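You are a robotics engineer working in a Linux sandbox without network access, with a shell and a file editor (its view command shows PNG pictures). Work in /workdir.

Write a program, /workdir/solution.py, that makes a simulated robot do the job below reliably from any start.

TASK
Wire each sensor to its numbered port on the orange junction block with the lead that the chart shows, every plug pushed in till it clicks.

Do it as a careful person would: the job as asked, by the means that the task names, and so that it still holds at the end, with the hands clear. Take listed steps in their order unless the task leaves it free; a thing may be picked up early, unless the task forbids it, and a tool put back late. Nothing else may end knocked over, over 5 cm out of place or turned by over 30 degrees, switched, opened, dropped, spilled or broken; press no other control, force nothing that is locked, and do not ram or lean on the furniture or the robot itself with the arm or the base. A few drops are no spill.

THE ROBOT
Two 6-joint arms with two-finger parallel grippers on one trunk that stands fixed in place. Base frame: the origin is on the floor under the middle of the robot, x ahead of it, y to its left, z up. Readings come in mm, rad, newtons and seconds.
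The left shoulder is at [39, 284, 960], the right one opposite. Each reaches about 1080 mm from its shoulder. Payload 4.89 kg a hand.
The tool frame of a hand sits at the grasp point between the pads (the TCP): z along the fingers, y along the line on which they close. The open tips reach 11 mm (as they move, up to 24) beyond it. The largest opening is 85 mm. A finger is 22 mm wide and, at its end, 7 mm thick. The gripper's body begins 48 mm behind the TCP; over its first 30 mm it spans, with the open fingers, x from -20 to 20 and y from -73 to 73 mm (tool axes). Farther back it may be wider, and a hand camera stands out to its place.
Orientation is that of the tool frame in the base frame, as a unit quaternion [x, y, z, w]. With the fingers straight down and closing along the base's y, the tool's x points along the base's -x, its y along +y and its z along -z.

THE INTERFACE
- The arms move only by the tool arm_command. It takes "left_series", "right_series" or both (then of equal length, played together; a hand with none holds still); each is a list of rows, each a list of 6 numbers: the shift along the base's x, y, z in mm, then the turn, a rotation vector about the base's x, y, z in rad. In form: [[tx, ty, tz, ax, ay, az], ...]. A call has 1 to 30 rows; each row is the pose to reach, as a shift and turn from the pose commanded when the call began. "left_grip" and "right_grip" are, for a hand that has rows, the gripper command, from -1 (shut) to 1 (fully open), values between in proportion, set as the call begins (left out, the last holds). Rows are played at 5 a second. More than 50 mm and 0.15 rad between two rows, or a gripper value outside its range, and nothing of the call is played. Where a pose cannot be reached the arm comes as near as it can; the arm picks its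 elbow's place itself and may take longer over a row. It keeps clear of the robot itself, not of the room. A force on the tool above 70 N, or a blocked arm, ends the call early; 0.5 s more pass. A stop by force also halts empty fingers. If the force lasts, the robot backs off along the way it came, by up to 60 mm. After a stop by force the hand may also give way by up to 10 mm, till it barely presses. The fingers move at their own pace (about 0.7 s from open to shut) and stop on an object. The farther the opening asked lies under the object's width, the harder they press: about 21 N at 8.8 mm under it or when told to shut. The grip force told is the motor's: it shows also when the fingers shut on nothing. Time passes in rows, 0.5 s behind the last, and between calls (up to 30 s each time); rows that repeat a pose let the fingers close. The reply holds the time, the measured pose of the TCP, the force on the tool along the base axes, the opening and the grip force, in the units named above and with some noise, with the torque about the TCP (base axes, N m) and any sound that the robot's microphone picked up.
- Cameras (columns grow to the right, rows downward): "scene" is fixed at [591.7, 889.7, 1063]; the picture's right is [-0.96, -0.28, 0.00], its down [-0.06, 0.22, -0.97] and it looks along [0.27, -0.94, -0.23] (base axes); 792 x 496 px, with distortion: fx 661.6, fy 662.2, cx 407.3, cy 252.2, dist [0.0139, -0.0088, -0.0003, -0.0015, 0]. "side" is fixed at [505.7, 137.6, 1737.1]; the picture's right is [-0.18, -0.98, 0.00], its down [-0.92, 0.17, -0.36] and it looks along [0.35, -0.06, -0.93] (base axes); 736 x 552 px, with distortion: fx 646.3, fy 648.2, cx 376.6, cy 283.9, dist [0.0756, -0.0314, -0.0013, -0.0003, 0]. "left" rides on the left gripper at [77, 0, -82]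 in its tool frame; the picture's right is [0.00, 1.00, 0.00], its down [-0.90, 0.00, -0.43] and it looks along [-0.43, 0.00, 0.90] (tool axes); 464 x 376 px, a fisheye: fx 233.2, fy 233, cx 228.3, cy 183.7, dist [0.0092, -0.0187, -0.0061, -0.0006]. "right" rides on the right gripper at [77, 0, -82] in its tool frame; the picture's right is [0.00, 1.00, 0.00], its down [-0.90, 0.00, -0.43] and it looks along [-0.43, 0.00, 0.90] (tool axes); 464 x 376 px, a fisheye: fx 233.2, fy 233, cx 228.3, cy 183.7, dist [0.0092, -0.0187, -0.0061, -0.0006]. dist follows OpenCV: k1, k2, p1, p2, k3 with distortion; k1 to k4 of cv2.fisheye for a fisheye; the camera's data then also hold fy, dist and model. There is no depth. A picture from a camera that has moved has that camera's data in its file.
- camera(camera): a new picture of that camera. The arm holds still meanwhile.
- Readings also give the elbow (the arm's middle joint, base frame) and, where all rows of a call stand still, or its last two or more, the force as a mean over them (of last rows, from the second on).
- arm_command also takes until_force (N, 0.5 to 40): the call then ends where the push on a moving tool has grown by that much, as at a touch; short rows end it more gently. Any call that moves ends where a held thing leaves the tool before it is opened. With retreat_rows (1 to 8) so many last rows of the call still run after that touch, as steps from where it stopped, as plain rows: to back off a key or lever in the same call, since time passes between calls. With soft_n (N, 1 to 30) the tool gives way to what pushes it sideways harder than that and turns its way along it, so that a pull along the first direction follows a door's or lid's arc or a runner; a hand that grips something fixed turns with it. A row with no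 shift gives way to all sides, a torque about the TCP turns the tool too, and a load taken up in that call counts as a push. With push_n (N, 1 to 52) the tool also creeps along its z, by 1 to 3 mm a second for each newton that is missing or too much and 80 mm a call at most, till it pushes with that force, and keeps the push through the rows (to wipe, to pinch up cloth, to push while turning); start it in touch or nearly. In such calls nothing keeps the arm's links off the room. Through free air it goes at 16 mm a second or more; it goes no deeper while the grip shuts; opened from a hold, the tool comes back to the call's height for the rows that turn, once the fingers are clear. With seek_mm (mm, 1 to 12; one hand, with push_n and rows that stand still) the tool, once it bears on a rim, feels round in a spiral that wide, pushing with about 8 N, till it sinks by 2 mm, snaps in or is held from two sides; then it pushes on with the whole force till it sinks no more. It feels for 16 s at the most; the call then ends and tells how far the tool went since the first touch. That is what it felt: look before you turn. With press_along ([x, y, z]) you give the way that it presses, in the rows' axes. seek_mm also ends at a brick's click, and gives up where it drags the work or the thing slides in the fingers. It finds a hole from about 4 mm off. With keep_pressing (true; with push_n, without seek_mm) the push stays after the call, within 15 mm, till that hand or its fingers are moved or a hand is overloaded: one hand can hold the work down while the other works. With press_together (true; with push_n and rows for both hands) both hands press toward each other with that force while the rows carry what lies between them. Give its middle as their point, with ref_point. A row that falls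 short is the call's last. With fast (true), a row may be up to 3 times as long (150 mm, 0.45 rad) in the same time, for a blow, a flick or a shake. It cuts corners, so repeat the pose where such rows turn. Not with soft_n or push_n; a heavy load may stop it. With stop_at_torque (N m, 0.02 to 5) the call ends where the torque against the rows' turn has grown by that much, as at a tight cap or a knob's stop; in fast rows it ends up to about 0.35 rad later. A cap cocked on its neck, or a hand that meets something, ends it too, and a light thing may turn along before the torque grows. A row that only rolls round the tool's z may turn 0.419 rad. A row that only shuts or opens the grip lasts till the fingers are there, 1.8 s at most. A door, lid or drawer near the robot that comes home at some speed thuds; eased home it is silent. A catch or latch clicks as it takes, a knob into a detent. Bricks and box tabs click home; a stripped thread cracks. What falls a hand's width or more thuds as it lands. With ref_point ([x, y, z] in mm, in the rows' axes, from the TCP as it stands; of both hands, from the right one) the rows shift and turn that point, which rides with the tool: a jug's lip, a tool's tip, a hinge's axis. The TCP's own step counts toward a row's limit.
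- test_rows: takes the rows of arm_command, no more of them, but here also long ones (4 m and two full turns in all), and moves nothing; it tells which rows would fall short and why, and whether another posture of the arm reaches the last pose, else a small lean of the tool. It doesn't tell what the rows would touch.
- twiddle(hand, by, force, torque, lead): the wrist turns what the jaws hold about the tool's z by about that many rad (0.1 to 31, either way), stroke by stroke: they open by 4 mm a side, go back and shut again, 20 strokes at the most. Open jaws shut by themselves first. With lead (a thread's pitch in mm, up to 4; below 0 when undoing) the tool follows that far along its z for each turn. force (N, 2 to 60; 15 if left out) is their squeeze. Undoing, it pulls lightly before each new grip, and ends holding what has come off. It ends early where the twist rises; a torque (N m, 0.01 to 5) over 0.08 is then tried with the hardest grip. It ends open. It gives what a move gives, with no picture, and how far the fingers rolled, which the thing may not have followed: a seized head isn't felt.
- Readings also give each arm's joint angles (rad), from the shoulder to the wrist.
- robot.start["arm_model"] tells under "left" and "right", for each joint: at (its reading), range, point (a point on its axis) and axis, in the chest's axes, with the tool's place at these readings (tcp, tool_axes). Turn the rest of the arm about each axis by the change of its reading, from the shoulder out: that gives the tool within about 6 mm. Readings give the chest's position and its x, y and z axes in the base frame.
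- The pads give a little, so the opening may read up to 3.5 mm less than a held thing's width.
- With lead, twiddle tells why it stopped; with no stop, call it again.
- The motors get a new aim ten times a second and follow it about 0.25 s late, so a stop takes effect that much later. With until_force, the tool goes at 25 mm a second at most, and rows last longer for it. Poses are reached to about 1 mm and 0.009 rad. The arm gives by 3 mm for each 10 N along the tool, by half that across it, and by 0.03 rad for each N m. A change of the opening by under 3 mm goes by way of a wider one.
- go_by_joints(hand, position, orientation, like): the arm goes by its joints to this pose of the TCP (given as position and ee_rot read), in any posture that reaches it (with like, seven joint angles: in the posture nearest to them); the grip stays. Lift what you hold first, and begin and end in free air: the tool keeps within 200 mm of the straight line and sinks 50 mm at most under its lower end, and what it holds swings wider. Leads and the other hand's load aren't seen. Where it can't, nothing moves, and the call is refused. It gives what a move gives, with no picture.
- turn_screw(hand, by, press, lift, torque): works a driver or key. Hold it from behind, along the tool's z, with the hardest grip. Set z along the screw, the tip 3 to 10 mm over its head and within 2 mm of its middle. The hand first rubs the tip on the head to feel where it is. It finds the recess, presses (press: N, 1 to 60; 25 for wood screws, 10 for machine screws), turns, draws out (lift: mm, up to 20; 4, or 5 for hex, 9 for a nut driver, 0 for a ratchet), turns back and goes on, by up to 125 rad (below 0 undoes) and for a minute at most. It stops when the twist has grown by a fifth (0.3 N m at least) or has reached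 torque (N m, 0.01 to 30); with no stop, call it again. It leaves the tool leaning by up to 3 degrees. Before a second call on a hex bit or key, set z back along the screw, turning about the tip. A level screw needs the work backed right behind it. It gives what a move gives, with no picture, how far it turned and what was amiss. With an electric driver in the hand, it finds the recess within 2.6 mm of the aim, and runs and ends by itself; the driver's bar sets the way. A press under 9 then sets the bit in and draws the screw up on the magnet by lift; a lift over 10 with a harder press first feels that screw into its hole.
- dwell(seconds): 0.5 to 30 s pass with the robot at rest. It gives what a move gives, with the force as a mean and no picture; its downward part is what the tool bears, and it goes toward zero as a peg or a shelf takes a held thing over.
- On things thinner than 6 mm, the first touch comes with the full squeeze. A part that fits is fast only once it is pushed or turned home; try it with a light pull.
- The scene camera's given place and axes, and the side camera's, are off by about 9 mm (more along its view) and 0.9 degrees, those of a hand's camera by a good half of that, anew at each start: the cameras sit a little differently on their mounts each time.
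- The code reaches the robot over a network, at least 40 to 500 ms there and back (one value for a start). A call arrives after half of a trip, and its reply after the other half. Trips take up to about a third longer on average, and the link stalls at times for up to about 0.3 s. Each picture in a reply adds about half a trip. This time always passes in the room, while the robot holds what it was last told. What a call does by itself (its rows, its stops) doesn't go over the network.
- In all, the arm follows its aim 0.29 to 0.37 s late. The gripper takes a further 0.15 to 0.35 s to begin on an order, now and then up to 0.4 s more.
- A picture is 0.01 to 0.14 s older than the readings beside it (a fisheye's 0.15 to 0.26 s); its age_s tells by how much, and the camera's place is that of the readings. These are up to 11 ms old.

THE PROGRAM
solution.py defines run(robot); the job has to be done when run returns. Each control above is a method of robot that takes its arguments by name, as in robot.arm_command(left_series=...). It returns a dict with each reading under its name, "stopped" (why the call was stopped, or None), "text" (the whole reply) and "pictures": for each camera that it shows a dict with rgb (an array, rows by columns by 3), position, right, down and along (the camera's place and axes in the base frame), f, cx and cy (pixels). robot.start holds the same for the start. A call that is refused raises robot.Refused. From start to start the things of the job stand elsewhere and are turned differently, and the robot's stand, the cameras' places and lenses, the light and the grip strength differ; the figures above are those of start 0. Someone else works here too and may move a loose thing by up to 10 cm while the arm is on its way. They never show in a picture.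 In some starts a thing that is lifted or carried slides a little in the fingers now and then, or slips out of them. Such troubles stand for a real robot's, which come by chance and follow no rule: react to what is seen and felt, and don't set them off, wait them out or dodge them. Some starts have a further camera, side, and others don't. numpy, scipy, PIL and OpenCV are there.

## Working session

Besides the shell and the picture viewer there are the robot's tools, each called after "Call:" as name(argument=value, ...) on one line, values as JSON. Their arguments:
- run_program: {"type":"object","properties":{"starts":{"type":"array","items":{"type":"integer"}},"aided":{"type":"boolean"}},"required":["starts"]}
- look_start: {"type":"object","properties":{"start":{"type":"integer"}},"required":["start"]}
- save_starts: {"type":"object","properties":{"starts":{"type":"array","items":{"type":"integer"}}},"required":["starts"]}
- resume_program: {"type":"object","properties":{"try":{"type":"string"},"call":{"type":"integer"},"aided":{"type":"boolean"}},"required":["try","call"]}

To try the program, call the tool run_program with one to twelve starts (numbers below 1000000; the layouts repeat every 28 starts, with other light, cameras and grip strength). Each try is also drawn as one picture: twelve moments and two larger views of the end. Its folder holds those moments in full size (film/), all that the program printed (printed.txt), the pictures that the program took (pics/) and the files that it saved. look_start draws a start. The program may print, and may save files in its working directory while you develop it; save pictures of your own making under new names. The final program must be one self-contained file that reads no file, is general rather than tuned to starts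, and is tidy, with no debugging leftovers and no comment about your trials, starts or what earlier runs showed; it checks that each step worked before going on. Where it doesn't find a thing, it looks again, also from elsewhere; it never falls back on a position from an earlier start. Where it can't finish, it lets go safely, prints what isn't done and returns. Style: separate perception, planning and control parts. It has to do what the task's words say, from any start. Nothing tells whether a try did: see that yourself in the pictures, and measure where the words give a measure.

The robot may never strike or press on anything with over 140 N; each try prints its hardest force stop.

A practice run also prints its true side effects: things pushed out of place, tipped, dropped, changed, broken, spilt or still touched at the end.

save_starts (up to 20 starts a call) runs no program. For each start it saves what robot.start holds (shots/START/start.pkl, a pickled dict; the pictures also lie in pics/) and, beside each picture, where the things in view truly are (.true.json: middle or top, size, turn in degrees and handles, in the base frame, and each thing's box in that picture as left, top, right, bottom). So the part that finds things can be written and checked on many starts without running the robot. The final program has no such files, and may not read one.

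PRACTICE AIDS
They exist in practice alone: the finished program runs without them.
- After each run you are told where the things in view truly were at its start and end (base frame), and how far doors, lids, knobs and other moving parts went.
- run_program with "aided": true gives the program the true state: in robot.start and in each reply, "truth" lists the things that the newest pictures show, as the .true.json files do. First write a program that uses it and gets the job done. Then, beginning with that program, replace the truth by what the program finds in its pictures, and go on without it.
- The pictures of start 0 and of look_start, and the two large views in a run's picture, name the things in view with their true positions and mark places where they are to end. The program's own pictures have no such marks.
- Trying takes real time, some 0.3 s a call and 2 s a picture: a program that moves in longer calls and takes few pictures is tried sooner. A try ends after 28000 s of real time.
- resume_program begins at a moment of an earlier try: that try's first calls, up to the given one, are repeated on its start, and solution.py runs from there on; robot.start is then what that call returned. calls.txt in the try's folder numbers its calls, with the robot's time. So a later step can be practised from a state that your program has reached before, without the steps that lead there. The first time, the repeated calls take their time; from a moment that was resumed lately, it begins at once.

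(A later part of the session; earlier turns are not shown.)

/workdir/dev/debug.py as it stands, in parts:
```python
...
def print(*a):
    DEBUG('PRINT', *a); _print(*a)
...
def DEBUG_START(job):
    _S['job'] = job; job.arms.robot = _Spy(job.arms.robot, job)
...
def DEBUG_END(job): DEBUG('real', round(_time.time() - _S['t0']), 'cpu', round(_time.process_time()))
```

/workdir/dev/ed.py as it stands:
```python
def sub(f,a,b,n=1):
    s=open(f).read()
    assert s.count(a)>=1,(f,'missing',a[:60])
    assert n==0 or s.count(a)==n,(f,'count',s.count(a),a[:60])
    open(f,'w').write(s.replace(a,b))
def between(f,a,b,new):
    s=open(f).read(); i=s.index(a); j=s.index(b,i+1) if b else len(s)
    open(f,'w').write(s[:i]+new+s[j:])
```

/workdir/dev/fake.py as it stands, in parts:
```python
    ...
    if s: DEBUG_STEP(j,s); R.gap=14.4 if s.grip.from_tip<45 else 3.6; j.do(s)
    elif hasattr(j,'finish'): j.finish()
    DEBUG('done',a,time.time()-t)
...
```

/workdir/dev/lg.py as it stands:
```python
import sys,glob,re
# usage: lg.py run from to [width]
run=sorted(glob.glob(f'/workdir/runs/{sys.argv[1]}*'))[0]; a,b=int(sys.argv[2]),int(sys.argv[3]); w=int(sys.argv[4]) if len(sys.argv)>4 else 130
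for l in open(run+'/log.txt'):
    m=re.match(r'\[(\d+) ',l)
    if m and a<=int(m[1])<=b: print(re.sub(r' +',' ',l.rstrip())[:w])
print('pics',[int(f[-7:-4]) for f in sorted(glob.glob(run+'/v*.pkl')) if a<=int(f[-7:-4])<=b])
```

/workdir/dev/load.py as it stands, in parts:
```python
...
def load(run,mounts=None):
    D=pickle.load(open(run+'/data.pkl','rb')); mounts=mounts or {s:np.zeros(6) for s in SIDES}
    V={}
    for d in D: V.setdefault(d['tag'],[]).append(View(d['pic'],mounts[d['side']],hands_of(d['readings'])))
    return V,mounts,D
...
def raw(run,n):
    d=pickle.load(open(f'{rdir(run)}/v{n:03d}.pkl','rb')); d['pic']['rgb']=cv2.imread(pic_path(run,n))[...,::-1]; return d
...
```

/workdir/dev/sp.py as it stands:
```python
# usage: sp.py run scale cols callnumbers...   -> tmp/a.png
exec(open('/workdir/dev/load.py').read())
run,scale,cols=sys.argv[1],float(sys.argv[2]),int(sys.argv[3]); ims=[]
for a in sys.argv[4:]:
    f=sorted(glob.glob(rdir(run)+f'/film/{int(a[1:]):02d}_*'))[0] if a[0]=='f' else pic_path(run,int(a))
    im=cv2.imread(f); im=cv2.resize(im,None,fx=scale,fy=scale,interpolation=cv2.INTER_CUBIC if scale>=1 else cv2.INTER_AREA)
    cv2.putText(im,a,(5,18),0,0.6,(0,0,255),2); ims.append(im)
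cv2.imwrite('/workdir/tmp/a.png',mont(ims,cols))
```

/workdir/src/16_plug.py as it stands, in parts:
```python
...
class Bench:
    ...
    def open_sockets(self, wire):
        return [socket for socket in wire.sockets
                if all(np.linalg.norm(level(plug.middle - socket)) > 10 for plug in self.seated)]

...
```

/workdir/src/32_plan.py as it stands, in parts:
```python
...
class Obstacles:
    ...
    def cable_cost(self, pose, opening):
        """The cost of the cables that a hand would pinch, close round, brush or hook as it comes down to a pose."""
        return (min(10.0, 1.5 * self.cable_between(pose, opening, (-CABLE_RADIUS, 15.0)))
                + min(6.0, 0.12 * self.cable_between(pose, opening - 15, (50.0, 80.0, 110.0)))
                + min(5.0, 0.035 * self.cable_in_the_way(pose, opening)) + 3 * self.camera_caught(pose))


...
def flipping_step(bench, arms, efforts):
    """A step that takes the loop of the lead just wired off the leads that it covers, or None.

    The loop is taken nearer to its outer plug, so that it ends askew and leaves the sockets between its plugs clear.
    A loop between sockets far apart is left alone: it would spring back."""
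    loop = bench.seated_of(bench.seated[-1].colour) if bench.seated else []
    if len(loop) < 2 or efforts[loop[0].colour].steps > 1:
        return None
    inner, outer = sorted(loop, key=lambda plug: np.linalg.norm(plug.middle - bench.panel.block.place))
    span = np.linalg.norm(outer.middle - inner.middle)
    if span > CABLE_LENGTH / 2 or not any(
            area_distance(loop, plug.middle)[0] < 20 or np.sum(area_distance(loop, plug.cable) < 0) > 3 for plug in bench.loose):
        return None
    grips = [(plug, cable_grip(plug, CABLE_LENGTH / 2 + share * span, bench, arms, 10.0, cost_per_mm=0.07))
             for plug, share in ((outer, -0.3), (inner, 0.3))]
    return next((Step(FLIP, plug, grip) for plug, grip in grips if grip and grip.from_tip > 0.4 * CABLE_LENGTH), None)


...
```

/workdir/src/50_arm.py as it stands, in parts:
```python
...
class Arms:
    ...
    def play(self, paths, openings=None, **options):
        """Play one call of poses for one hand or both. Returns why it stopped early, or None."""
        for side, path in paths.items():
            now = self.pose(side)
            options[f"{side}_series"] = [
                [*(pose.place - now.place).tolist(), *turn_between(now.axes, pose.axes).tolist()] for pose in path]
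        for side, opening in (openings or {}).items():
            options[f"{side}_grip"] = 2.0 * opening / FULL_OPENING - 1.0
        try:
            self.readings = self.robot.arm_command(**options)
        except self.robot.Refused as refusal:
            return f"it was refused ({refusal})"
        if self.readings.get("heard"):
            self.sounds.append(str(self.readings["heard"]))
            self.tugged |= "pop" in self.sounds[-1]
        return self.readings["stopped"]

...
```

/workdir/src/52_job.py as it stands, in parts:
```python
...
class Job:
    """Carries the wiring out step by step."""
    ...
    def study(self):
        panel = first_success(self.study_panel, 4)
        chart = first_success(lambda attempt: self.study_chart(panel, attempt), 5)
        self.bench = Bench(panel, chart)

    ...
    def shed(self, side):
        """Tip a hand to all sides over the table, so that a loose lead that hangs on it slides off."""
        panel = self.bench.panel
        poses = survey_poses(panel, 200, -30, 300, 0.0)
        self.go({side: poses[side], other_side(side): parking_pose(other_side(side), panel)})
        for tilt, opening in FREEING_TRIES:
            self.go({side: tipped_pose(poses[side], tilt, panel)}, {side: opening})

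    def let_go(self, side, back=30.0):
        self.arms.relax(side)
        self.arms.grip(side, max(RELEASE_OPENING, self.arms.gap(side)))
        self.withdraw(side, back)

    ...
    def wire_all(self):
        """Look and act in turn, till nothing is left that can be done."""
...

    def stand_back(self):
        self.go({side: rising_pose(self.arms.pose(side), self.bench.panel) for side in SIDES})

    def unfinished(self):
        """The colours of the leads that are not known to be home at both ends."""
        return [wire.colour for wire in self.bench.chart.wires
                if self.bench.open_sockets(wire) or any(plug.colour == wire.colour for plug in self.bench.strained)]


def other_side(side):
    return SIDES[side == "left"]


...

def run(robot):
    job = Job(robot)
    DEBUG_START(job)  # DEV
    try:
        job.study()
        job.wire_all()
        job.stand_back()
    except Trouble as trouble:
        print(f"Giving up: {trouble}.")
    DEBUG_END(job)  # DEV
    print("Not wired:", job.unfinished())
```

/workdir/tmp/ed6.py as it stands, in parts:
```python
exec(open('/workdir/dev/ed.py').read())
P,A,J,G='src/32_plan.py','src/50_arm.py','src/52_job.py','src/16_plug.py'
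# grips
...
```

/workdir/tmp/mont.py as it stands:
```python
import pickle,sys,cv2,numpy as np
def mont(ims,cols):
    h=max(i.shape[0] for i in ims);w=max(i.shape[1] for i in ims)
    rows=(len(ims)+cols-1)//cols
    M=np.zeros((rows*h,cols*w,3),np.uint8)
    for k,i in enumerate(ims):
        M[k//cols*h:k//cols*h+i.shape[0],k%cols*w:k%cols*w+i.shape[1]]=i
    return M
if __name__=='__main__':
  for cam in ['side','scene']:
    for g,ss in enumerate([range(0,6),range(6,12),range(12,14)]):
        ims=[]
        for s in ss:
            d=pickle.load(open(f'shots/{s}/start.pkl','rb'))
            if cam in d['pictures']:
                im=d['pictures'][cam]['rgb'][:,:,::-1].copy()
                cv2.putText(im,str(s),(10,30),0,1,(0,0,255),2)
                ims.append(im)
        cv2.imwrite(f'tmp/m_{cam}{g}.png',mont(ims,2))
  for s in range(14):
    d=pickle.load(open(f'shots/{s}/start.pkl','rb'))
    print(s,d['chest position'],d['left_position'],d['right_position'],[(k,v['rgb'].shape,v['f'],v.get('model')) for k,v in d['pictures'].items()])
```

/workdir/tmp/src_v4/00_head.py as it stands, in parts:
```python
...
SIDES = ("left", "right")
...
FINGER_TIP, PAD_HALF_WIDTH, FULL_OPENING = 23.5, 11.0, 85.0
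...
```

View /workdir/tmp/a.png

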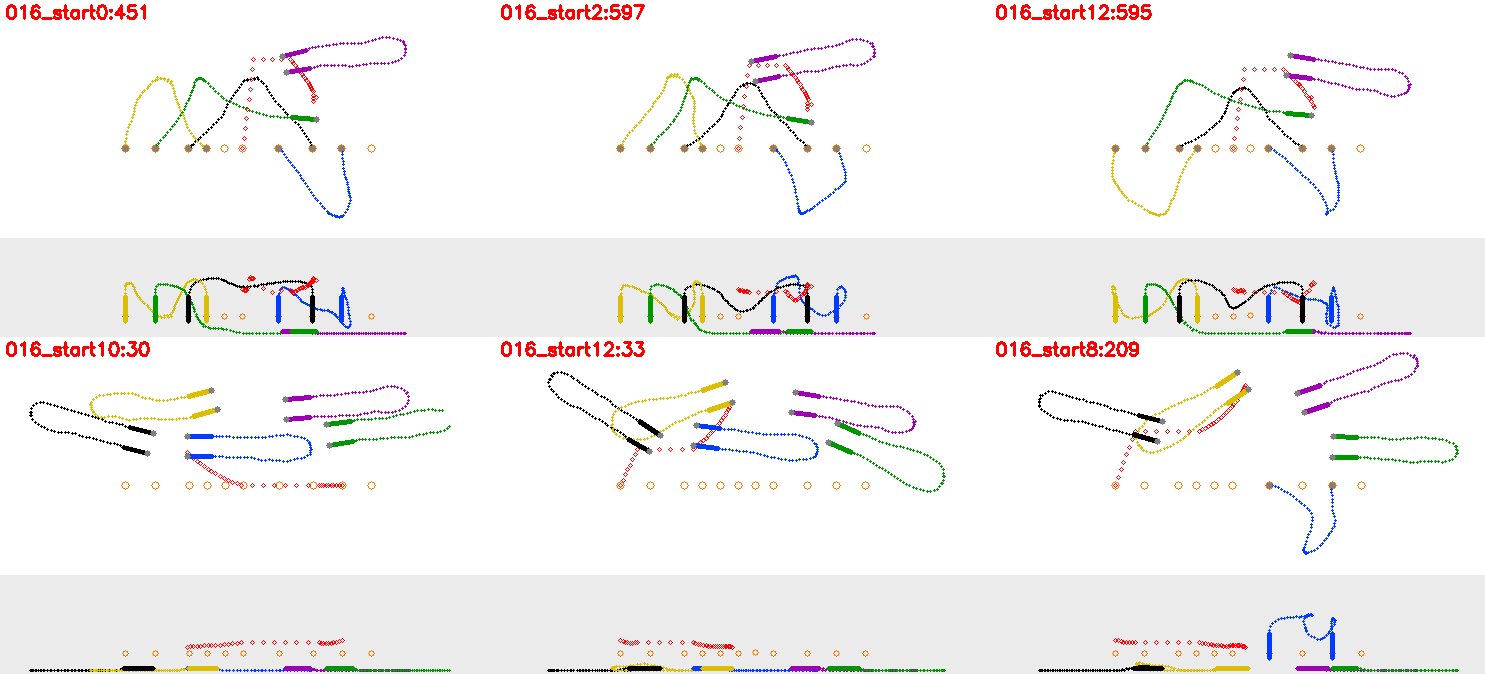

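```bash
cd /workdir && cat > tmp/ed7.py <<'E'
exec(open('/workdir/dev/ed.py').read())
P,A,J,G='src/32_plan.py','src/50_arm.py','src/52_job.py','src/16_plug.py'
sub(P,"min(6.0, 0.12 * self.cable_between","min(6.0, 0.3 * self.cable_between")
sub(P,"bench, arms, 10.0, cost_per_mm=0.07)","bench, arms, 7.5, cost_per_mm=0.07)")
between(J,"    def stand_back(self):","def other_side(",'''    def stand_back(self):
        """Leave both hands open and clear of the work."""
        for side in SIDES:
            self.let_go(side, 0.0)

    def unfinished(self):
        """The colours of the leads that are not known to be home at both ends."""
        return [wire.colour for wire in self.bench.chart.wires
                if self.bench.open_sockets(wire) or any(plug.colour == wire.colour for plug in self.bench.strained)]


''')
between(J,"def run(robot):",None,'''def run(robot):
    job = Job(robot)
    DEBUG_START(job)  # DEV
    try:
        job.study()
        job.wire_all()
        job.stand_back()
    except Trouble as trouble:
        print(f"Giving up: {trouble}.")
    DEBUG_END(job)  # DEV
    if job.bench is None:
        print("No sensor is wired.")
    elif job.unfinished():
        print(f"These leads are not wired: {', '.join(job.unfinished())}.")
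    else:
        print("Every sensor is wired.")
''')
E
python3 tmp/ed7.py && sh dev/build.sh && STOP=3 python3 dev/fake.py 016_start0:135 016_start0:451 016_start8:353 2>&1 | tail -22
```

```text
Trying again: the left hand was held up.
Traceback (most recent call last):
  File "/workdir/dev/fake.py", line 32, in <module>
    if s: DEBUG_STEP(j,s); R.gap=14.4 if s.grip.from_tip<45 else 3.6; j.do(s)
                                                                      ~~~~^^^
  File "/workdir/src/52_job.py", line 321, in do
    self.let_go(side, 100.0 if step.action == FLIP else 30.0)
    ~~~~~~~~~~~^^^^^^^^^^^^^^^^^^^^^^^^^^^^^^^^^^^^^^^^^^^^^^
  File "/workdir/src/52_job.py", line 296, in let_go
    self.withdraw(side, back)
    ~~~~~~~~~~~~~^^^^^^^^^^^^
  File "/workdir/src/52_job.py", line 283, in withdraw
    raise Trouble(f"a cable clings to the {side} hand")
Trouble: a cable clings to the left hand
```

```bash
cd /workdir && python3 - <<'E'
exec(open('/workdir/dev/ed.py').read())
sub('src/50_arm.py',"= 2.0 * opening / FULL_OPENING - 1.0","= min(1.0, 2.0 * opening / FULL_OPENING - 1.0)")
sub('dev/fake.py',"    elif hasattr(j,'finish'): j.finish()","    j.shed('right'); j.stand_back()")
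E
sh dev/build.sh && STOP=17 python3 dev/fake.py 016_start0:135 016_start0:451 016_start8:353 2>&1 | tail -22
```

```text
[12 13s] STEP right blu(240,0,50;-180)0.00 FLIP  cost 2.4 at 255 open 26 pitch 126 yaw 0 roll 0
[25 57s] TUG touch [-0.7 -0.1  0.1] [ 740.11 -169.81  977.91]
[57 180s] done 016_start0:135 10.28
[69 13s] STEP left gre(155,66,0;-94)0.69 PLUG IN 20 cost 6.3 at 33 open 20 pitch 45 yaw 0 roll 5 NUDGE
[73 25s] close 0.80 gre(154,67,0;-95)0.70 err [-0.   0.1  0.8] tilt 90/90 ang 1
[75 27s] close 0.82 gre(154,67,0;-95)0.72 err [0.2 0.4 0.8] tilt 90/90 ang 1
[84 54s] TUG touch [-0.1 -0.5 -0.1] [951.52 -54.97 885.45]
[112 156s] PRINT Trying again: the green plug sits badly in the fingers.
[120 191s] TUG touch [-0.1 -0.5 -0.1] [922.14 145.54 985.76]
[156 321s] TUG touch [-0.7 -0.1  0.1] [ 911.05 -103.34 1069.49]
[172 378s] done 016_start0:451 37.91
[190 19s] STEP right bla(175,-0,50;-180)0.00 LAY DOWN -100 cost 7.6 at 287 open 26 pitch 89 yaw 0 roll 0
[201 53s] TUG touch [-0.7 -0.1  0.1] [ 714.09 -268.24 1124.08]
[251 252s] done 016_start8:353 28.49
Trying again: the green plug sits badly in the fingers.
```

Call:
run_program(starts=[0,1,2,3,5,6,8,9,10,12], aided=true)

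```text
start 0: the program ran to its end; ended at 1933 s after 627 calls; force stops 0; side effects: none; picture: runs/017_start0/film.png
truly, at the start (base frame, mm): yellow lead middle [986.0, 301.0, 743.0]; yellow plug middle [974.0, 156.0, 747.0], turned -178.0 degrees; yellow plug middle [1019.0, 160.0, 747.0], turned -177.0 degrees; green lead middle [868.0, -322.0, 743.0]; green plug middle [879.0, -177.0, 747.0], turned 165.0 degrees; green plug middle [923.0, -187.0, 747.0], turned 165.0 degrees; black lead middle [922.0, 400.0, 743.0]; black plug middle [913.0, 256.0, 747.0], turned -177.0 degrees; black plug middle [957.0, 260.0, 747.0], turned -176.0 degrees; blue lead middle [921.0, -10.0, 743.0]; blue plug middle [873.0, 127.0, 747.0], turned -172.0 degrees; blue plug middle [918.0, 135.0, 747.0], turned -172.0 degrees; purple lead middle [1012.0, -200.0, 743.0]; purple plug middle [974.0, -64.0, 747.0], turned -172.0 degrees; purple plug middle [1012.0, -54.0, 747.0], turned -168.0 degrees
truly, at the end (base frame, mm): yellow lead middle [884.0, 240.0, 841.0]; yellow plug middle [800.0, 320.0, 797.0], turned 180.0 degrees; yellow plug middle [800.0, 140.0, 797.0], turned -128.0 degrees; green lead middle [884.0, 158.0, 842.0]; green plug middle [800.0, 60.0, 797.0], turned 45.0 degrees; green plug middle [800.0, 255.0, 797.0], turned 0.0 degrees; black lead middle [863.0, 40.0, 813.0]; black plug middle [800.0, 180.0, 797.0], turned 90.0 degrees; black plug middle [800.0, -95.0, 797.0], turned 180.0 degrees; blue lead middle [727.0, -135.0, 829.0]; blue plug middle [799.0, -160.0, 797.0], turned -1.0 degrees; blue plug middle [800.0, -20.0, 797.0], turned -46.0 degrees; purple lead middle [856.0, -71.0, 837.0]; purple plug middle [800.0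, -225.0, 797.0], turned 7.0 degrees; purple plug middle [800.0, 100.0, 797.0], turned -1.0 degrees; wiring chart middle [1183.0, -47.0, 873.0], turned -102.0 degrees
Every sensor is wired.

start 1: the program ran to its end; ended at 1996 s after 665 calls; force stops 0; side effects: none; picture: runs/017_start1/film.png
truly, at the start (base frame, mm): yellow lead middle [998.0, 370.0, 743.0]; yellow plug middle [914.0, 252.0, 747.0], turned 152.0 degrees; yellow plug middle [954.0, 232.0, 747.0], turned 152.0 degrees; green lead middle [807.0, -297.0, 743.0]; green plug middle [830.0, -152.0, 747.0], turned 79.0 degrees; green plug middle [871.0, -170.0, 747.0], turned 153.0 degrees; black lead middle [849.0, 452.0, 743.0]; black plug middle [812.0, 312.0, 747.0], turned 173.0 degrees; black plug middle [857.0, 308.0, 747.0], turned 172.0 degrees; blue lead middle [856.0, -62.0, 743.0]; blue plug middle [817.0, 56.0, 747.0], turned -178.0 degrees; blue plug middle [862.0, 59.0, 747.0], turned -179.0 degrees; purple lead middle [928.0, -283.0, 743.0]; purple plug middle [931.0, -138.0, 747.0], turned 168.0 degrees; purple plug middle [975.0, -145.0, 747.0], turned 168.0 degrees
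truly, at the end (base frame, mm): yellow lead middle [834.0, 239.0, 857.0]; yellow plug middle [750.0, 320.0, 797.0], turned 180.0 degrees; yellow plug middle [750.0, 140.0, 797.0], turned -135.0 degrees; green lead middle [826.0, 164.0, 836.0]; green plug middle [750.0, 60.0, 797.0], turned 90.0 degrees; green plug middle [750.0, 255.0, 797.0], turned 0.0 degrees; black lead middle [817.0, 43.0, 823.0]; black plug middle [750.0, 180.0, 797.0], turned 135.0 degrees; black plug middle [750.0, -95.0, 797.0], turned -165.0 degrees; blue lead middle [670.0, -104.0, 822.0]; blue plug middle [749.0, -161.0, 798.0], turned 0.0 degrees; blue plug middle [750.0, -21.0, 797.0], turned -24.0 degrees; purple lead middle [807.0, -70.0, 855.0]; purple plug middle [750.0, -225.0, 797.0], turned 0.0 degrees; purple plug middle [750.0, 99.0, 797.0], turned -52.0 degrees; wiring chart middle [1113.0, -17.0, 873.0], turned -87.0 degrees
Trying again: the lead has slipped out of the left hand.
Every sensor is wired.

start 2: the program ran to its end; ended at 2459 s after 730 calls; force stops 0; side effects: none; picture: runs/017_start2/film.png
truly, at the start (base frame, mm): yellow lead middle [909.0, 123.0, 743.0]; yellow plug middle [908.0, -22.0, 747.0], turned -148.0 degrees; yellow plug middle [944.0, 4.0, 747.0], turned -146.0 degrees; green lead middle [852.0, -381.0, 743.0]; green plug middle [834.0, -237.0, 747.0], turned 175.0 degrees; green plug middle [879.0, -238.0, 747.0], turned 175.0 degrees; black lead middle [831.0, 328.0, 743.0]; black plug middle [844.0, 183.0, 747.0], turned -168.0 degrees; black plug middle [887.0, 194.0, 747.0], turned -170.0 degrees; blue lead middle [851.0, -121.0, 743.0]; blue plug middle [815.0, 15.0, 747.0], turned -173.0 degrees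; blue plug middle [860.0, 22.0, 747.0], turned -173.0 degrees; purple lead middle [953.0, -243.0, 743.0]; purple plug middle [905.0, -106.0, 747.0], turned -171.0 degrees; purple plug middle [949.0, -98.0, 747.0], turned -172.0 degrees
truly, at the end (base frame, mm): yellow lead middle [816.0, 110.0, 813.0]; yellow plug middle [750.0, 220.0, 797.0], turned -160.0 degrees; yellow plug middle [750.0, 39.0, 797.0], turned -120.0 degrees; green lead middle [830.0, 61.0, 840.0]; green plug middle [750.0, -40.0, 797.0], turned 90.0 degrees; green plug middle [750.0, 155.0, 797.0], turned -1.0 degrees; black lead middle [817.0, -59.0, 817.0]; black plug middle [750.0, 80.0, 797.0], turned 92.0 degrees; black plug middle [750.0, -194.0, 797.0], turned 159.0 degrees; blue lead middle [670.0, -213.0, 812.0]; blue plug middle [749.0, -260.0, 797.0], turned 1.0 degrees; blue plug middle [750.0, -120.0, 797.0], turned -89.0 degrees; purple lead middle [807.0, -169.0, 856.0]; purple plug middle [749.0, -325.0, 797.0], turned 7.0 degrees; purple plug middle [750.0, 0.0, 797.0], turned -46.0 degrees; wiring chart middle [1096.0, -141.0, 873.0], turned -92.0 degrees
Every sensor is wired.

start 3: the program ran to its end; ended at 2108 s after 687 calls; force stops 0; side effects: none; picture: runs/017_start3/film.png
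truly, at the start (base frame, mm): yellow lead middle [944.0, 163.0, 743.0]; yellow plug middle [932.0, 18.0, 747.0], turned -178.0 degrees; yellow plug middle [977.0, 21.0, 747.0], turned -178.0 degrees; green lead middle [804.0, -410.0, 743.0]; green plug middle [823.0, -264.0, 747.0], turned 81.0 degrees; green plug middle [864.0, -281.0, 747.0], turned 157.0 degrees; black lead middle [887.0, 327.0, 743.0]; black plug middle [826.0, 195.0, 747.0], turned 162.0 degrees; black plug middle [870.0, 183.0, 747.0], turned 162.0 degrees; blue lead middle [856.0, -163.0, 743.0]; blue plug middle [882.0, -33.0, 747.0], turned 152.0 degrees; blue plug middle [922.0, -53.0, 747.0], turned 152.0 degrees; purple lead middle [957.0, -403.0, 743.0]; purple plug middle [910.0, -266.0, 747.0], turned -172.0 degrees; purple plug middle [955.0, -258.0, 747.0], turned -172.0 degrees
truly, at the end (base frame, mm): yellow lead middle [830.0, 143.0, 823.0]; yellow plug middle [750.0, 220.0, 797.0], turned -180.0 degrees; yellow plug middle [750.0, 40.0, 797.0], turned -128.0 degrees; green lead middle [818.0, 50.0, 834.0]; green plug middle [750.0, 155.0, 797.0], turned 0.0 degrees; green plug middle [750.0, -40.0, 797.0], turned -180.0 degrees; black lead middle [809.0, -62.0, 797.0]; black plug middle [750.0, 80.0, 797.0], turned 89.0 degrees; black plug middle [751.0, -194.0, 797.0], turned 159.0 degrees; blue lead middle [683.0, -220.0, 805.0]; blue plug middle [750.0, -260.0, 797.0], turned -1.0 degrees; blue plug middle [750.0, -120.0, 797.0], turned 1.0 degrees; purple lead middle [806.0, -169.0, 864.0]; purple plug middle [750.0, -325.0, 797.0], turned 0.0 degrees; purple plug middle [750.0, 0.0, 797.0], turned -45.0 degrees; wiring chart middle [1118.0, -118.0, 873.0], turned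 -93.0 degrees
Trying again: the fingers met something beside the green plug.
Every sensor is wired.

start 5: the program ran to its end; ended at 1951 s after 636 calls; force stops 0; side effects: none; picture: runs/017_start5/film.png
truly, at the start (base frame, mm): yellow lead middle [973.0, 172.0, 743.0]; yellow plug middle [975.0, 35.0, 747.0], turned -166.0 degrees; yellow plug middle [1021.0, 28.0, 747.0], turned -168.0 degrees; green lead middle [939.0, -360.0, 743.0]; green plug middle [891.0, -224.0, 747.0], turned -171.0 degrees; green plug middle [935.0, -215.0, 747.0], turned -171.0 degrees; black lead middle [919.0, 333.0, 743.0]; black plug middle [870.0, 197.0, 747.0], turned 168.0 degrees; black plug middle [926.0, 186.0, 747.0], turned 176.0 degrees; blue lead middle [868.0, -37.0, 743.0]; blue plug middle [870.0, 109.0, 747.0], turned 162.0 degrees; blue plug middle [913.0, 97.0, 747.0], turned 162.0 degrees; purple lead middle [969.0, -196.0, 743.0]; purple plug middle [966.0, -48.0, 747.0], turned 152.0 degrees; purple plug middle [1007.0, -67.0, 747.0], turned 153.0 degrees
truly, at the end (base frame, mm): yellow lead middle [883.0, 190.0, 840.0]; yellow plug middle [800.0, 270.0, 797.0], turned 180.0 degrees; yellow plug middle [800.0, 90.0, 797.0], turned -127.0 degrees; green lead middle [884.0, 109.0, 841.0]; green plug middle [800.0, 10.0, 797.0], turned 46.0 degrees; green plug middle [800.0, 205.0, 797.0], turned 0.0 degrees; black lead middle [870.0, -9.0, 828.0]; black plug middle [800.0, 130.0, 797.0], turned 135.0 degrees; black plug middle [800.0, -145.0, 797.0], turned -172.0 degrees; blue lead middle [730.0, -185.0, 821.0]; blue plug middle [800.0, -210.0, 797.0], turned 0.0 degrees; blue plug middle [800.0, -70.0, 797.0],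 turned -90.0 degrees; purple lead middle [861.0, -113.0, 863.0]; purple plug middle [800.0, -275.0, 797.0], turned 16.0 degrees; purple plug middle [800.0, 49.0, 797.0], turned 1.0 degrees; wiring chart middle [1177.0, -110.0, 873.0], turned -81.0 degrees
Every sensor is wired.

start 6: the program ran to its end; ended at 1962 s after 658 calls; force stops 0; side effects: none; picture: runs/017_start6/film.png
truly, at the start (base frame, mm): yellow lead middle [939.0, 389.0, 743.0]; yellow plug middle [944.0, 244.0, 747.0], turned -173.0 degrees; yellow plug middle [986.0, 253.0, 747.0], turned -177.0 degrees; green lead middle [823.0, -258.0, 743.0]; green plug middle [815.0, -114.0, 747.0], turned 173.0 degrees; green plug middle [859.0, -118.0, 747.0], turned 173.0 degrees; black lead middle [912.0, 440.0, 745.0]; black plug middle [825.0, 333.0, 747.0], turned 157.0 degrees; black plug middle [867.0, 294.0, 747.0], turned 166.0 degrees; blue lead middle [828.0, 68.0, 743.0]; blue plug middle [853.0, 213.0, 747.0], turned 149.0 degrees; blue plug middle [893.0, 192.0, 747.0], turned 150.0 degrees; purple lead middle [941.0, -49.0, 743.0]; purple plug middle [909.0, 92.0, 747.0], turned -178.0 degrees; purple plug middle [954.0, 95.0, 747.0], turned -178.0 degrees
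truly, at the end (base frame, mm): yellow lead middle [832.0, 293.0, 838.0]; yellow plug middle [750.0, 370.0, 797.0], turned 179.0 degrees; yellow plug middle [750.0, 190.0, 796.0], turned -127.0 degrees; green lead middle [833.0, 210.0, 841.0]; green plug middle [750.0, 110.0, 797.0], turned 45.0 degrees; green plug middle [750.0, 305.0, 797.0], turned -1.0 degrees; black lead middle [815.0, 88.0, 820.0]; black plug middle [750.0, 229.0, 797.0], turned 90.0 degrees; black plug middle [750.0, -45.0, 797.0], turned 158.0 degrees; blue lead middle [672.0, -59.0, 813.0]; blue plug middle [750.0, -110.0, 797.0], turned 0.0 degrees; blue plug middle [750.0, 30.0, 797.0], turned -45.0 degrees; purple lead middle [809.0, -17.0, 860.0]; purple plug middle [750.0, -175.0, 797.0], turned 0.0 degrees; purple plug middle [750.0, 150.0, 797.0], turned -45.0 degrees; wiring chart middle [1128.0, 157.0, 873.0], turned -87.0 degrees
Every sensor is wired.

start 8: the program ran to its end; ended at 3240 s after 956 calls; force stops 0; side effects: none; picture: runs/017_start8/film.png
truly, at the start (base frame, mm): yellow lead middle [942.0, 31.0, 748.0]; yellow plug middle [999.0, -102.0, 747.0], turned -150.0 degrees; yellow plug middle [1036.0, -77.0, 747.0], turned -152.0 degrees; green lead middle [880.0, -482.0, 743.0]; green plug middle [863.0, -338.0, 747.0], turned 176.0 degrees; green plug middle [908.0, -339.0, 747.0], turned 176.0 degrees; black lead middle [963.0, 237.0, 743.0]; black plug middle [905.0, 104.0, 747.0], turned 163.0 degrees; black plug middle [949.0, 93.0, 747.0], turned 164.0 degrees; blue lead middle [922.0, -173.0, 743.0]; blue plug middle [872.0, -40.0, 747.0], turned -166.0 degrees; blue plug middle [915.0, -27.0, 747.0], turned -166.0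 degrees; purple lead middle [1043.0, -401.0, 743.0]; purple plug middle [971.0, -275.0, 747.0], turned -161.0 degrees; purple plug middle [1014.0, -259.0, 747.0], turned -161.0 degrees
truly, at the end (base frame, mm): yellow lead middle [864.0, 80.0, 807.0]; yellow plug middle [800.0, 170.0, 797.0], turned -1.0 degrees; yellow plug middle [800.0, -10.0, 797.0], turned -179.0 degrees; green lead middle [880.0, 8.0, 828.0]; green plug middle [801.0, -90.0, 797.0], turned 45.0 degrees; green plug middle [800.0, 105.0, 797.0], turned 0.0 degrees; black lead middle [865.0, -110.0, 815.0]; black plug middle [800.0, 30.0, 797.0], turned 92.0 degrees; black plug middle [800.0, -244.0, 797.0], turned 173.0 degrees; blue lead middle [728.0, -278.0, 817.0]; blue plug middle [800.0, -310.0, 797.0], turned 0.0 degrees; blue plug middle [800.0, -170.0, 797.0], turned -45.0 degrees; purple lead middle [858.0, -218.0, 854.0]; purple plug middle [800.0, -375.0, 797.0], turned 6.0 degrees; purple plug middle [800.0, -50.0, 797.0], turned -52.0 degrees
Trying again: the fingers met something beside the yellow plug.
Trying again: the fingers met something beside the yellow plug.
Trying again: the fingers met something beside the yellow plug.
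Trying again: the fingers met something beside the yellow plug.
Trying again: the fingers stopped 0.0 mm apart at the yellow lead.
Trying again: the fingers met something beside the yellow plug.
Every sensor is wired.

start 9: the program ran to its end; ended at 2014 s after 620 calls; force stops 0; side effects: none; picture: runs/017_start9/film.png
truly, at the start (base frame, mm): yellow lead middle [958.0, 265.0, 743.0]; yellow plug middle [968.0, 120.0, 747.0], turned -170.0 degrees; yellow plug middle [1013.0, 130.0, 747.0], turned -168.0 degrees; green lead middle [992.0, -404.0, 743.0]; green plug middle [900.0, -291.0, 747.0], turned -151.0 degrees; green plug middle [939.0, -268.0, 747.0], turned -152.0 degrees; black lead middle [847.0, 322.0, 744.0]; black plug middle [843.0, 178.0, 749.0], turned -96.0 degrees; black plug middle [881.0, 190.0, 747.0], turned 17.0 degrees; blue lead middle [915.0, -159.0, 743.0]; blue plug middle [911.0, -16.0, 747.0], turned 175.0 degrees; blue plug middle [956.0, -18.0, 747.0], turned 175.0 degrees; purple lead middle [1030.0, -292.0, 743.0]; purple plug middle [960.0, -165.0, 747.0], turned -162.0 degrees; purple plug middle [1002.0, -150.0, 747.0], turned -162.0 degrees
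truly, at the end (base frame, mm): yellow lead middle [875.0, 138.0, 804.0]; yellow plug middle [800.0, 220.0, 797.0], turned 180.0 degrees; yellow plug middle [800.0, 40.0, 797.0], turned -172.0 degrees; green lead middle [882.0, 60.0, 847.0]; green plug middle [800.0, -40.0, 797.0], turned 47.0 degrees; green plug middle [800.0, 155.0, 797.0], turned -2.0 degrees; black lead middle [858.0, -62.0, 838.0]; black plug middle [800.0, 80.0, 797.0], turned 45.0 degrees; black plug middle [800.0, -195.0, 797.0], turned -2.0 degrees; blue lead middle [728.0, -236.0, 828.0]; blue plug middle [799.0, -260.0, 797.0], turned -1.0 degrees; blue plug middle [800.0, -121.0, 797.0], turned -92.0 degrees; purple lead middle [858.0, -169.0, 856.0]; purple plug middle [800.0, -325.0, 797.0], turned 6.0 degrees; purple plug middle [800.0, -1.0, 797.0], turned -45.0 degrees
Every sensor is wired.

start 10: the program ran to its end; ended at 2063 s after 628 calls; force stops 0; side effects: none; picture: runs/017_start10/film.png
truly, at the start (base frame, mm): yellow lead middle [973.0, 290.0, 743.0]; yellow plug middle [961.0, 143.0, 747.0], turned -167.0 degrees; yellow plug middle [1005.0, 155.0, 747.0], turned -166.0 degrees; green lead middle [934.0, -297.0, 743.0]; green plug middle [894.0, -158.0, 747.0], turned -175.0 degrees; green plug middle [938.0, -152.0, 747.0], turned -175.0 degrees; black lead middle [938.0, 429.0, 743.0]; black plug middle [879.0, 297.0, 747.0], turned 163.0 degrees; black plug middle [922.0, 285.0, 747.0], turned 163.0 degrees; blue lead middle [884.0, 13.0, 743.0]; blue plug middle [864.0, 156.0, 747.0], turned 177.0 degrees; blue plug middle [909.0, 155.0, 747.0], turned 177.0 degrees; purple lead middle [984.0, -204.0, 743.0]; purple plug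 middle [948.0, -63.0, 747.0], turned -179.0 degrees; purple plug middle [993.0, -61.0, 747.0], turned -177.0 degrees
truly, at the end (base frame, mm): yellow lead middle [886.0, 232.0, 841.0]; yellow plug middle [800.0, 320.0, 797.0], turned 180.0 degrees; yellow plug middle [800.0, 140.0, 797.0], turned -127.0 degrees; green lead middle [884.0, 157.0, 842.0]; green plug middle [800.0, 60.0, 796.0], turned 42.0 degrees; green plug middle [800.0, 255.0, 797.0], turned 0.0 degrees; black lead middle [861.0, 42.0, 815.0]; black plug middle [800.0, 180.0, 797.0], turned 90.0 degrees; black plug middle [800.0, -95.0, 797.0], turned -179.0 degrees; blue lead middle [753.0, -146.0, 841.0]; blue plug middle [799.0, -161.0, 797.0], turned 3.0 degrees; blue plug middle [800.0, -21.0, 797.0], turned -91.0 degrees; purple lead middle [858.0, -66.0, 842.0]; purple plug middle [799.0, -225.0, 797.0], turned 36.0 degrees; purple plug middle [800.0, 100.0, 797.0], turned -1.0 degrees; wiring chart middle [1147.0, 114.0, 873.0], turned -92.0 degrees
Every sensor is wired.

start 12: the program ran to its end; ended at 2041 s after 679 calls; force stops 0; side effects: none; picture: runs/017_start12/film.png
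truly, at the start (base frame, mm): yellow lead middle [955.0, 91.0, 748.0]; yellow plug middle [977.0, -51.0, 747.0], turned -166.0 degrees; yellow plug middle [1020.0, -37.0, 747.0], turned -166.0 degrees; green lead middle [848.0, -456.0, 744.0]; green plug middle [885.0, -317.0, 747.0], turned 153.0 degrees; green plug middle [926.0, -336.0, 747.0], turned 151.0 degrees; black lead middle [985.0, 238.0, 743.0]; black plug middle [889.0, 129.0, 747.0], turned 144.0 degrees; black plug middle [927.0, 105.0, 747.0], turned 146.0 degrees; blue lead middle [890.0, -164.0, 743.0]; blue plug middle [885.0, -19.0, 747.0], turned 171.0 degrees; blue plug middle [930.0, -25.0, 747.0], turned 171.0 degrees; purple lead middle [956.0, -381.0, 743.0]; purple plug middle [959.0, -236.0, 747.0], turned 168.0 degrees; purple plug middle [1003.0, -244.0, 747.0], turned 168.0 degrees
truly, at the end (base frame, mm): yellow lead middle [721.0, 86.0, 838.0]; yellow plug middle [799.0, 169.0, 797.0], turned 180.0 degrees; yellow plug middle [800.0, -10.0, 797.0], turned 180.0 degrees; green lead middle [880.0, 14.0, 835.0]; green plug middle [800.0, -90.0, 797.0], turned 92.0 degrees; green plug middle [800.0, 104.0, 797.0], turned -2.0 degrees; black lead middle [858.0, -110.0, 816.0]; black plug middle [800.0, 30.0, 797.0], turned 61.0 degrees; black plug middle [800.0, -245.0, 797.0], turned -178.0 degrees; blue lead middle [729.0, -284.0, 828.0]; blue plug middle [800.0, -310.0, 797.0], turned 2.0 degrees; blue plug middle [800.0, -170.0, 797.0], turned -90.0 degrees; purple lead middle [858.0, -219.0, 859.0]; purple plug middle [800.0, -375.0, 797.0], turned 7.0 degrees; purple plug middle [800.0, -51.0, 797.0], turned -45.0 degrees
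Every sensor is wired.
```

```bash
cd /workdir && cp -r src tmp/src_v5 && python3 dev/sum.py 017 | grep -v "p[45]5 y[0-9]* ok$" | grep -v "y[0-9]* nudge ok$"
```

```text
== 017_start0
135 r blu(240,0,50;-180)0.00 FLIP  c2.4@255 p126 y0
560 r pur(132,219,0;76)0.65 PLUG -20 c1.0@33 p45 y11 ok real 1788 cpu 137 <627 Every sensor is wired.>
== 017_start1
134 r blu(240,0,50;-180)0.00 FLIP  c1.6@255 p89 y0 TUG155[3,1,-0]
520 l yel(-172,164,0;-116)0.66 PLUG -240 c1.0@33 p45 y11 TUG533[-0,0,0] <533 lead has slipped out of the left hand.>
604 l yel(-86,212,0;-75)0.61 PLUG -60 c0.5@33 p45 y6 ok real 1889 cpu 151 <665 Every sensor is wired.>
== 017_start2
83 r blu(-47,120,0;101)0.71 PLUG 100 c1.3@29 p55 y0 TUG95[-0,0,0.,] ok
139 r blu(100,-0,50;-180)0.00 PRESS  c0.0@33 p45 y0
169 r blu(240,0,50;-180)0.00 FLIP  c2.0@255 p106 y0
315 r yel(134,83,0;-19)0.60 LAY -240 c3.0@17 p106 y0 (-40,191,8;-33)
525 r gre(157,66,0;-97)0.66 LAY 20 c3.4@33 p126 y17 (-20,160,14;-54)
671 r pur(79,202,0;77)0.66 PLUG -20 c0.0@33 p45 y0 ok real 2288 cpu 224 <730 Every sensor is wired.>
== 017_start3
145 r blu(240,0,50;-180)0.00 FLIP  c1.6@255 p89 y0
398 r gre(262,116,0;66)0.56 LAY -175 c2.0@71 p89 y0 (180,85,0;70)
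491 r gre(127,93,0;-99)0.68 PLUG 20 c6.4@33 p64 y0 nudge <502 fingers met something beside the green plu>
626 r pur(192,228,0;65)0.66 PLUG -20 c0.0@33 p45 y0 ok real 2081 cpu 239 <687 Every sensor is wired.>
== 017_start5
135 r blu(240,0,50;-180)0.00 FLIP  c2.4@255 p126 y0
569 r pur(89,195,0;62)0.66 PLUG -20 c0.0@33 p45 y0 ok real 1843 cpu 159 <636 Every sensor is wired.>
== 017_start6
141 r blu(240,0,51;-180)0.00 FLIP  c2.4@255 p126 y0
508 r pur(38,159,0;94)0.60 LAY 305 c2.9@79 p55 y0 (120,160,0;90)
595 r pur(79,188,0;81)0.68 PLUG -20 c0.0@33 p45 y0 ok real 1800 cpu 170 <658 Every sensor is wired.>
== 017_start8
151 r blu(241,-0,50;-180)0.00 FLIP  c2.0@255 p106 y0
255 l yel(-7,237,0;-67)0.68 LAY -60 c4.9@87 p40 y17 <263 fingers met something beside the yellow pl>
288 l yel(-5,231,0;-69)0.68 LAY -60 c4.9@87 p40 y17 <296 fingers met something beside the yellow pl> POP298 TUG298[0,-0,-0]short
671 l yel(-219,93,0;-44)0.67 LAY -241 c1.7@17 p89 y0 <681 fingers met something beside the yellow pl>
704 l yel(-208,87,0;-40)0.71 PLUG -241 c0.5@33 p45 y6 <714 fingers met something beside the yellow pl>
739 l yel(-209,75,0;-33)0.70 LAY -241 c3.3@95 p106 y0 <746 fingers stopped 0.0 mm apart at the yellow>
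766 l yel(-199,69,0;-34)0.66 LAY -241 c3.2@17 p89 y0 <776 fingers met something beside the yellow pl>
799 l yel(-188,66,0;-32)0.65 LAY -241 c3.5@103 p89 y0 (-260,70,0;-109)
891 l yel(-279,134,0;-89)0.70 PLUG -241 c1.5@33 p45 y0 nudge ok real 2835 cpu 365 <956 Every sensor is wired.>
== 017_start9
135 r blu(239,-0,50;-180)0.00 FLIP  c2.4@255 p126 y0
449 r gre(138,119,0;-88)0.68 PLUG 20 c6.6@33 p64 y0 ok
557 r pur(106,211,0;75)0.69 PLUG -20 c0.0@33 p45 y0 ok real 1778 cpu 122 <620 Every sensor is wired.>
== 017_start10
143 r blu(241,-0,51;-180)0.00 FLIP  c4.9@215 p126 y0
454 l gre(170,63,0;-96)0.66 PLUG 20 c6.9@33 p64 y0 moved ok
562 r pur(121,202,0;75)0.72 PLUG -20 c0.5@33 p45 y6 ok real 1875 cpu 153 <628 Every sensor is wired.>
== 017_start12
143 l yel(-60,-0,50;-180)0.00 FLIP  c5.3@295 p89 y0
292 r blu(239,-0,50;-180)0.00 FLIP  c2.4@255 p126 y0
614 r pur(132,225,0;71)0.65 PLUG -20 c0.0@33 p45 y0 ok real 1883 cpu 145 <679 Every sensor is wired.>
```

```bash
cd /workdir && python3 dev/lg.py 017_start8 195 335 150 | grep -v "THERE\|survey"; python3 dev/lg.py 017_start8 671 800 150 | grep -v "THERE\|survey"; python3 dev/cloud.py 017_start8:255 017_start8:330 017_start8:671 017_start8:704 017_start8:766 017_start8:891
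```

```text
[199 614s] STEP left yel(31,198,0;-57)0.70 PLUG IN -241 cost 2.0 at 38 open 32 pitch 45 yaw 17 roll 0
[204 640s] close 0.95 yel(31,198,0;-57)0.75 err [-0.3 0.5 0.1] tilt 90/90 ang 2
[206 644s] close 0.97 yel(31,198,0;-57)0.79 err [-0.3 0.5 0.1] tilt 90/90 ang 2
[207 647s] grip cost 2.0 at 38 open 32 pitch 45 yaw 17 roll -0
[208 649s] landed [ 0.19 -0.02 -0.86] [ 0. -0.7 -0.1]
[209 652s] gap 14.3 29.0 [ 0.15 -0.11 1.33]
[225 719s] held 0.86 dtip [-0.16 -0.47 0.44] dang 1.1 prior err [ 0.1 0. -0.5] tilt 0/0 ang 0 seen err [ 0.5 -0.2 -0.1] tilt 1/0 ang 1 F [ 0.5 -0.5 -0
[232 745s] low [ 0.51 -0.29 2.83] [ 0.2 -0.4 -0.6]
[234 748s] touch [ 0.43 -0.2 -0.98] [ 0.6 -1. -0.4]
[235 748s] heard snap
[235 752s] push 11.14 [-3.37 -0.96 9.96] ['snap']
[255 804s] STEP left yel(-7,237,0;-67)0.68 LAY DOWN -60 cost 4.9 at 87 open 32 pitch 40 yaw 17 roll -0
[261 834s] grip cost 4.9 at 87 open 32 pitch 40 yaw 17 roll -0
[263 841s] landed [ 7.72 -2.02 49. ] [ 0.1 -0.6 0.2]
[263 841s] PRINT Trying again: the fingers met something beside the yellow plug.
[288 919s] STEP left yel(-5,231,0;-69)0.68 LAY DOWN -60 cost 4.9 at 87 open 32 pitch 40 yaw 17 roll 0
[294 949s] grip cost 4.9 at 87 open 32 pitch 40 yaw 17 roll 0
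[296 956s] landed [ 2.04 -0.56 11.17] [0.5 0.4 0. ]
[296 956s] PRINT Trying again: the fingers met something beside the yellow plug.
[298 957s] heard pop
[298 964s] TUG the arm fell short [ 0.4 -0.1 -0.3] [992.8 19.2 790.4]
pics [195, 196, 198, 199, 204, 206, 224, 225, 245, 246, 248, 249, 251, 252, 254, 255, 278, 279, 281, 282, 284, 285, 287, 288, 299, 300, 329, 330, 332, 333, 335]
[671 2243s] STEP left yel(-219,93,0;-44)0.67 LAY DOWN -241 cost 1.7 at 17 open 26 pitch 89 yaw 0 roll 0
[676 2265s] close 0.93 yel(-219,93,0;-44)0.73 err [0.2 0.3 0.1] tilt 90/90
[678 2270s] close 0.90 yel(-219,93,0;-44)0.76 err [0.2 0.5 0.1] tilt 90/90
[679 2273s] grip cost 1.7 at 17 open 26 pitch 89 yaw 0 roll 0
[681 2277s] landed [0.13 0.27 3.65] [-1.9 0. 2.3]
[681 2277s] PRINT Trying again: the fingers met something beside the yellow plug.
[704 2343s] STEP left yel(-208,87,0;-40)0.71 PLUG IN -241 cost 0.5 at 33 open 28 pitch 45 yaw 6 roll 0
[709 2363s] close 0.92 yel(-208,87,0;-39)0.76 err [ 0.1 0.4 -0.9] tilt 90/90
[711 2367s] close 0.94 yel(-208,87,0;-40)0.81 err [ 0.2 0.4 -0.9] tilt 90/90
[712 2369s] grip cost 0.5 at 33 open 28 pitch 45 yaw 6 roll 0
[714 2373s] landed [ 0.59 -0.33 3.44] [0.4 0.8 1.4]
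[714 2373s] PRINT Trying again: the fingers met something beside the yellow plug.
[739 2451s] STEP left yel(-209,75,0;-33)0.70 LAY DOWN -241 cost 3.3 at 95 open 26 pitch 106 yaw 0 roll 0
[744 2498s] grip cost 3.3 at 95 open 26 pitch 106 yaw 0 roll 0
[745 2501s] landed [ 0.25 -0.11 -0.33] [0.4 0.2 0.6]
[746 2503s] gap 0.0 23.4 [-0.04 -0.19 0.11]
[746 2503s] PRINT Trying again: the fingers stopped 0.0 mm apart at the yellow lead.
[766 2558s] STEP left yel(-199,69,0;-34)0.66 LAY DOWN -241 cost 3.2 at 17 open 26 pitch 89 yaw 0 roll 5
[771 2586s] close 0.90 yel(-199,69,0;-34)0.71 err [-0.3 0.8 0.1] tilt 90/90
[773 2596s] close 0.90 yel(-199,69,0;-34)0.74 err [-0.5 0.9 0.1] tilt 90/90
[774 2598s] grip cost 3.2 at 17 open 26 pitch 89 yaw 0 roll 5
[776 2602s] landed [-0.2 -0.11 3.13] [-0.7 -0.5 2.3]
[776 2602s] PRINT Trying again: the fingers met something beside the yellow plug.
[799 2669s] STEP left yel(-188,66,0;-32)0.65 LAY DOWN -241 cost 3.5 at 103 open 26 pitch 89 yaw 0 roll -17
pics [671, 676, 678, 694, 695, 697, 698, 700, 701, 703, 704, 709, 711, 729, 730, 732, 733, 735, 736, 738, 739, 756, 757, 759, 760, 762, 763, 765, 766, 771, 773, 789, 790, 792, 793, 795, 796, 798, 799]
```

View /workdir/tmp/a.png

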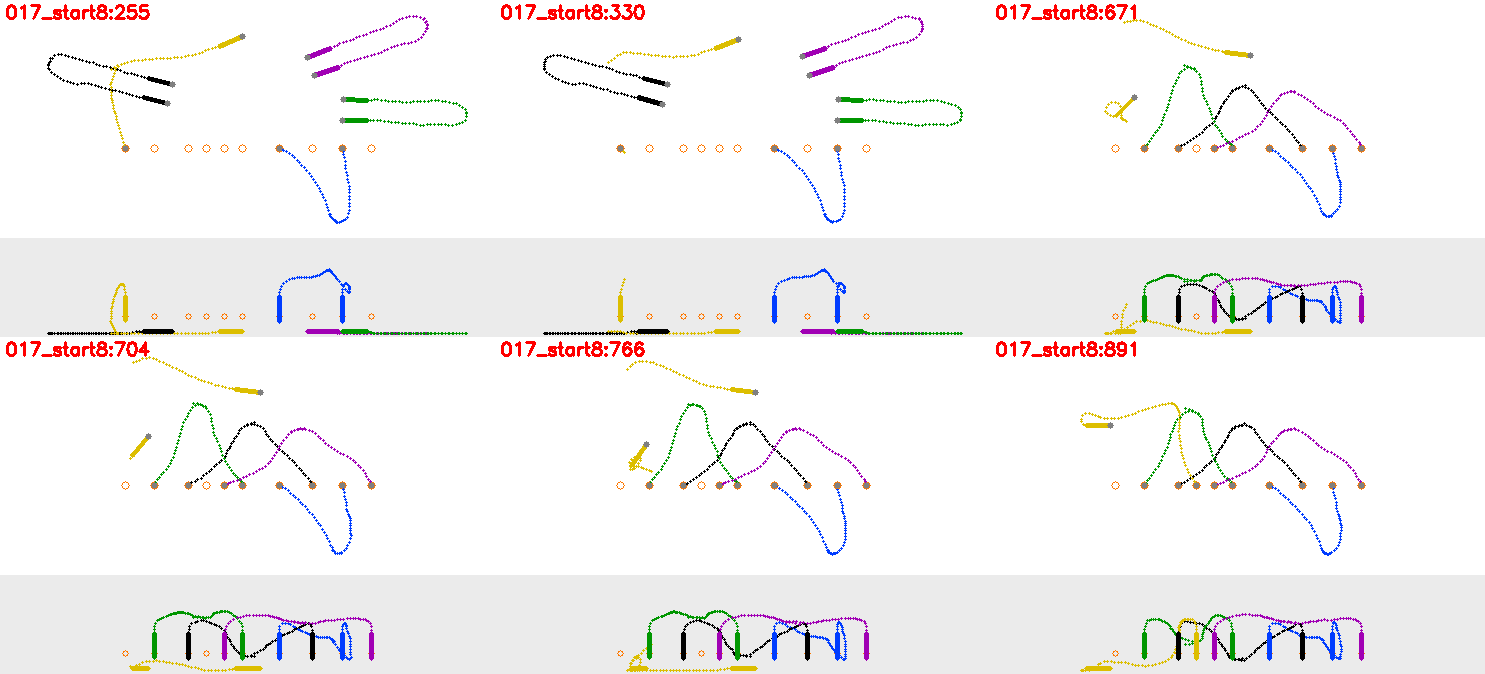

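```bash
cd /workdir && ls runs/017_start8/film; sed -n 256,266p runs/017_start8/calls.txt; sed -n 292,304p runs/017_start8/calls.txt; python3 - <<'E'
exec(open('/workdir/dev/load.py').read())
for n in (204,206,255,278,288,299,329):
    r=raw('017_start8',n)['readings']; print(n,r['left_position'],r['left_joint angles'],r['left_elbow'],r.get('stopped'))
E
python3 dev/sp.py 017_start8 1.0 4 299 300 335 676 678 711 773 799; grep THERE runs/017_start8/log.txt | grep yellow | sed 's/  */ /g' | cut -c1-120
```

```text
00_0s.png
01_57s.png
02_131s.png
03_299s.png
04_483s.png
05_761s.png
06_1045s.png
07_1294s.png
08_1598s.png
09_2195s.png
10_2710s.png
11_3240s.png
256 817.8 s arm_command
257 823.8 s arm_command
258 825.6 s arm_command
259 829.4 s arm_command
260 832.6 s arm_command
261 834.3 s arm_command
262 836.8 s arm_command
263 840.6 s arm_command
264 842.3 s arm_command
265 848.0 s arm_command
266 853.1 s arm_command
292 944.3 s arm_command
293 947.5 s arm_command
294 949.2 s arm_command
295 951.1 s arm_command
296 955.8 s arm_command
297 957.4 s arm_command
298 963.6 s arm_command
299 964.0 s camera
300 964.6 s camera
301 970.1 s arm_command
302 975.1 s arm_command
303 980.1 s arm_command
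304 985.2 s arm_command
204 [986.9, -86.2, 840.1] [0.311, 1.431, 0.0, 0.332, 2.508, 1.3, 2.864] [459.7, 285.5, 1019.3] None
206 [986.1, -88.3, 790.4] [0.314, 1.515, 0.0, 0.279, 2.532, 1.306, 2.864] [461.8, 281.6, 982.6] None
255 [878.5, 148.2, 959.6] [0.18, 0.808, 0.0, 0.998, 2.1, 1.623, 0.175] [361.3, 355.3, 1252.5] None
278 [822.3, 47.0, 1110.2] [0.314, 0.822, 0.0, 0.546, 1.562, 1.635, 0.305] [353.0, 317.5, 1247.4] None
288 [878.0, 147.3, 960.2] [0.18, 0.806, 0.0, 0.998, 2.098, 1.621, 0.173] [360.7, 358.6, 1252.9] None
299 [992.8, 19.2, 790.4] [0.14, 1.37, 0.0, 0.609, 2.642, 0.99, 2.541] [470.7, 351.9, 1041.3] None
329 [821.9, 47.3, 1109.6] [0.314, 0.82, 0.0, 0.552, 1.567, 1.634, 0.312] [353.3, 315.5, 1252.0] None
[339 1111s] THERE yellow [800. 170. 798.] [0. 0. 0. 0. 0. 0.12 0.14]
```

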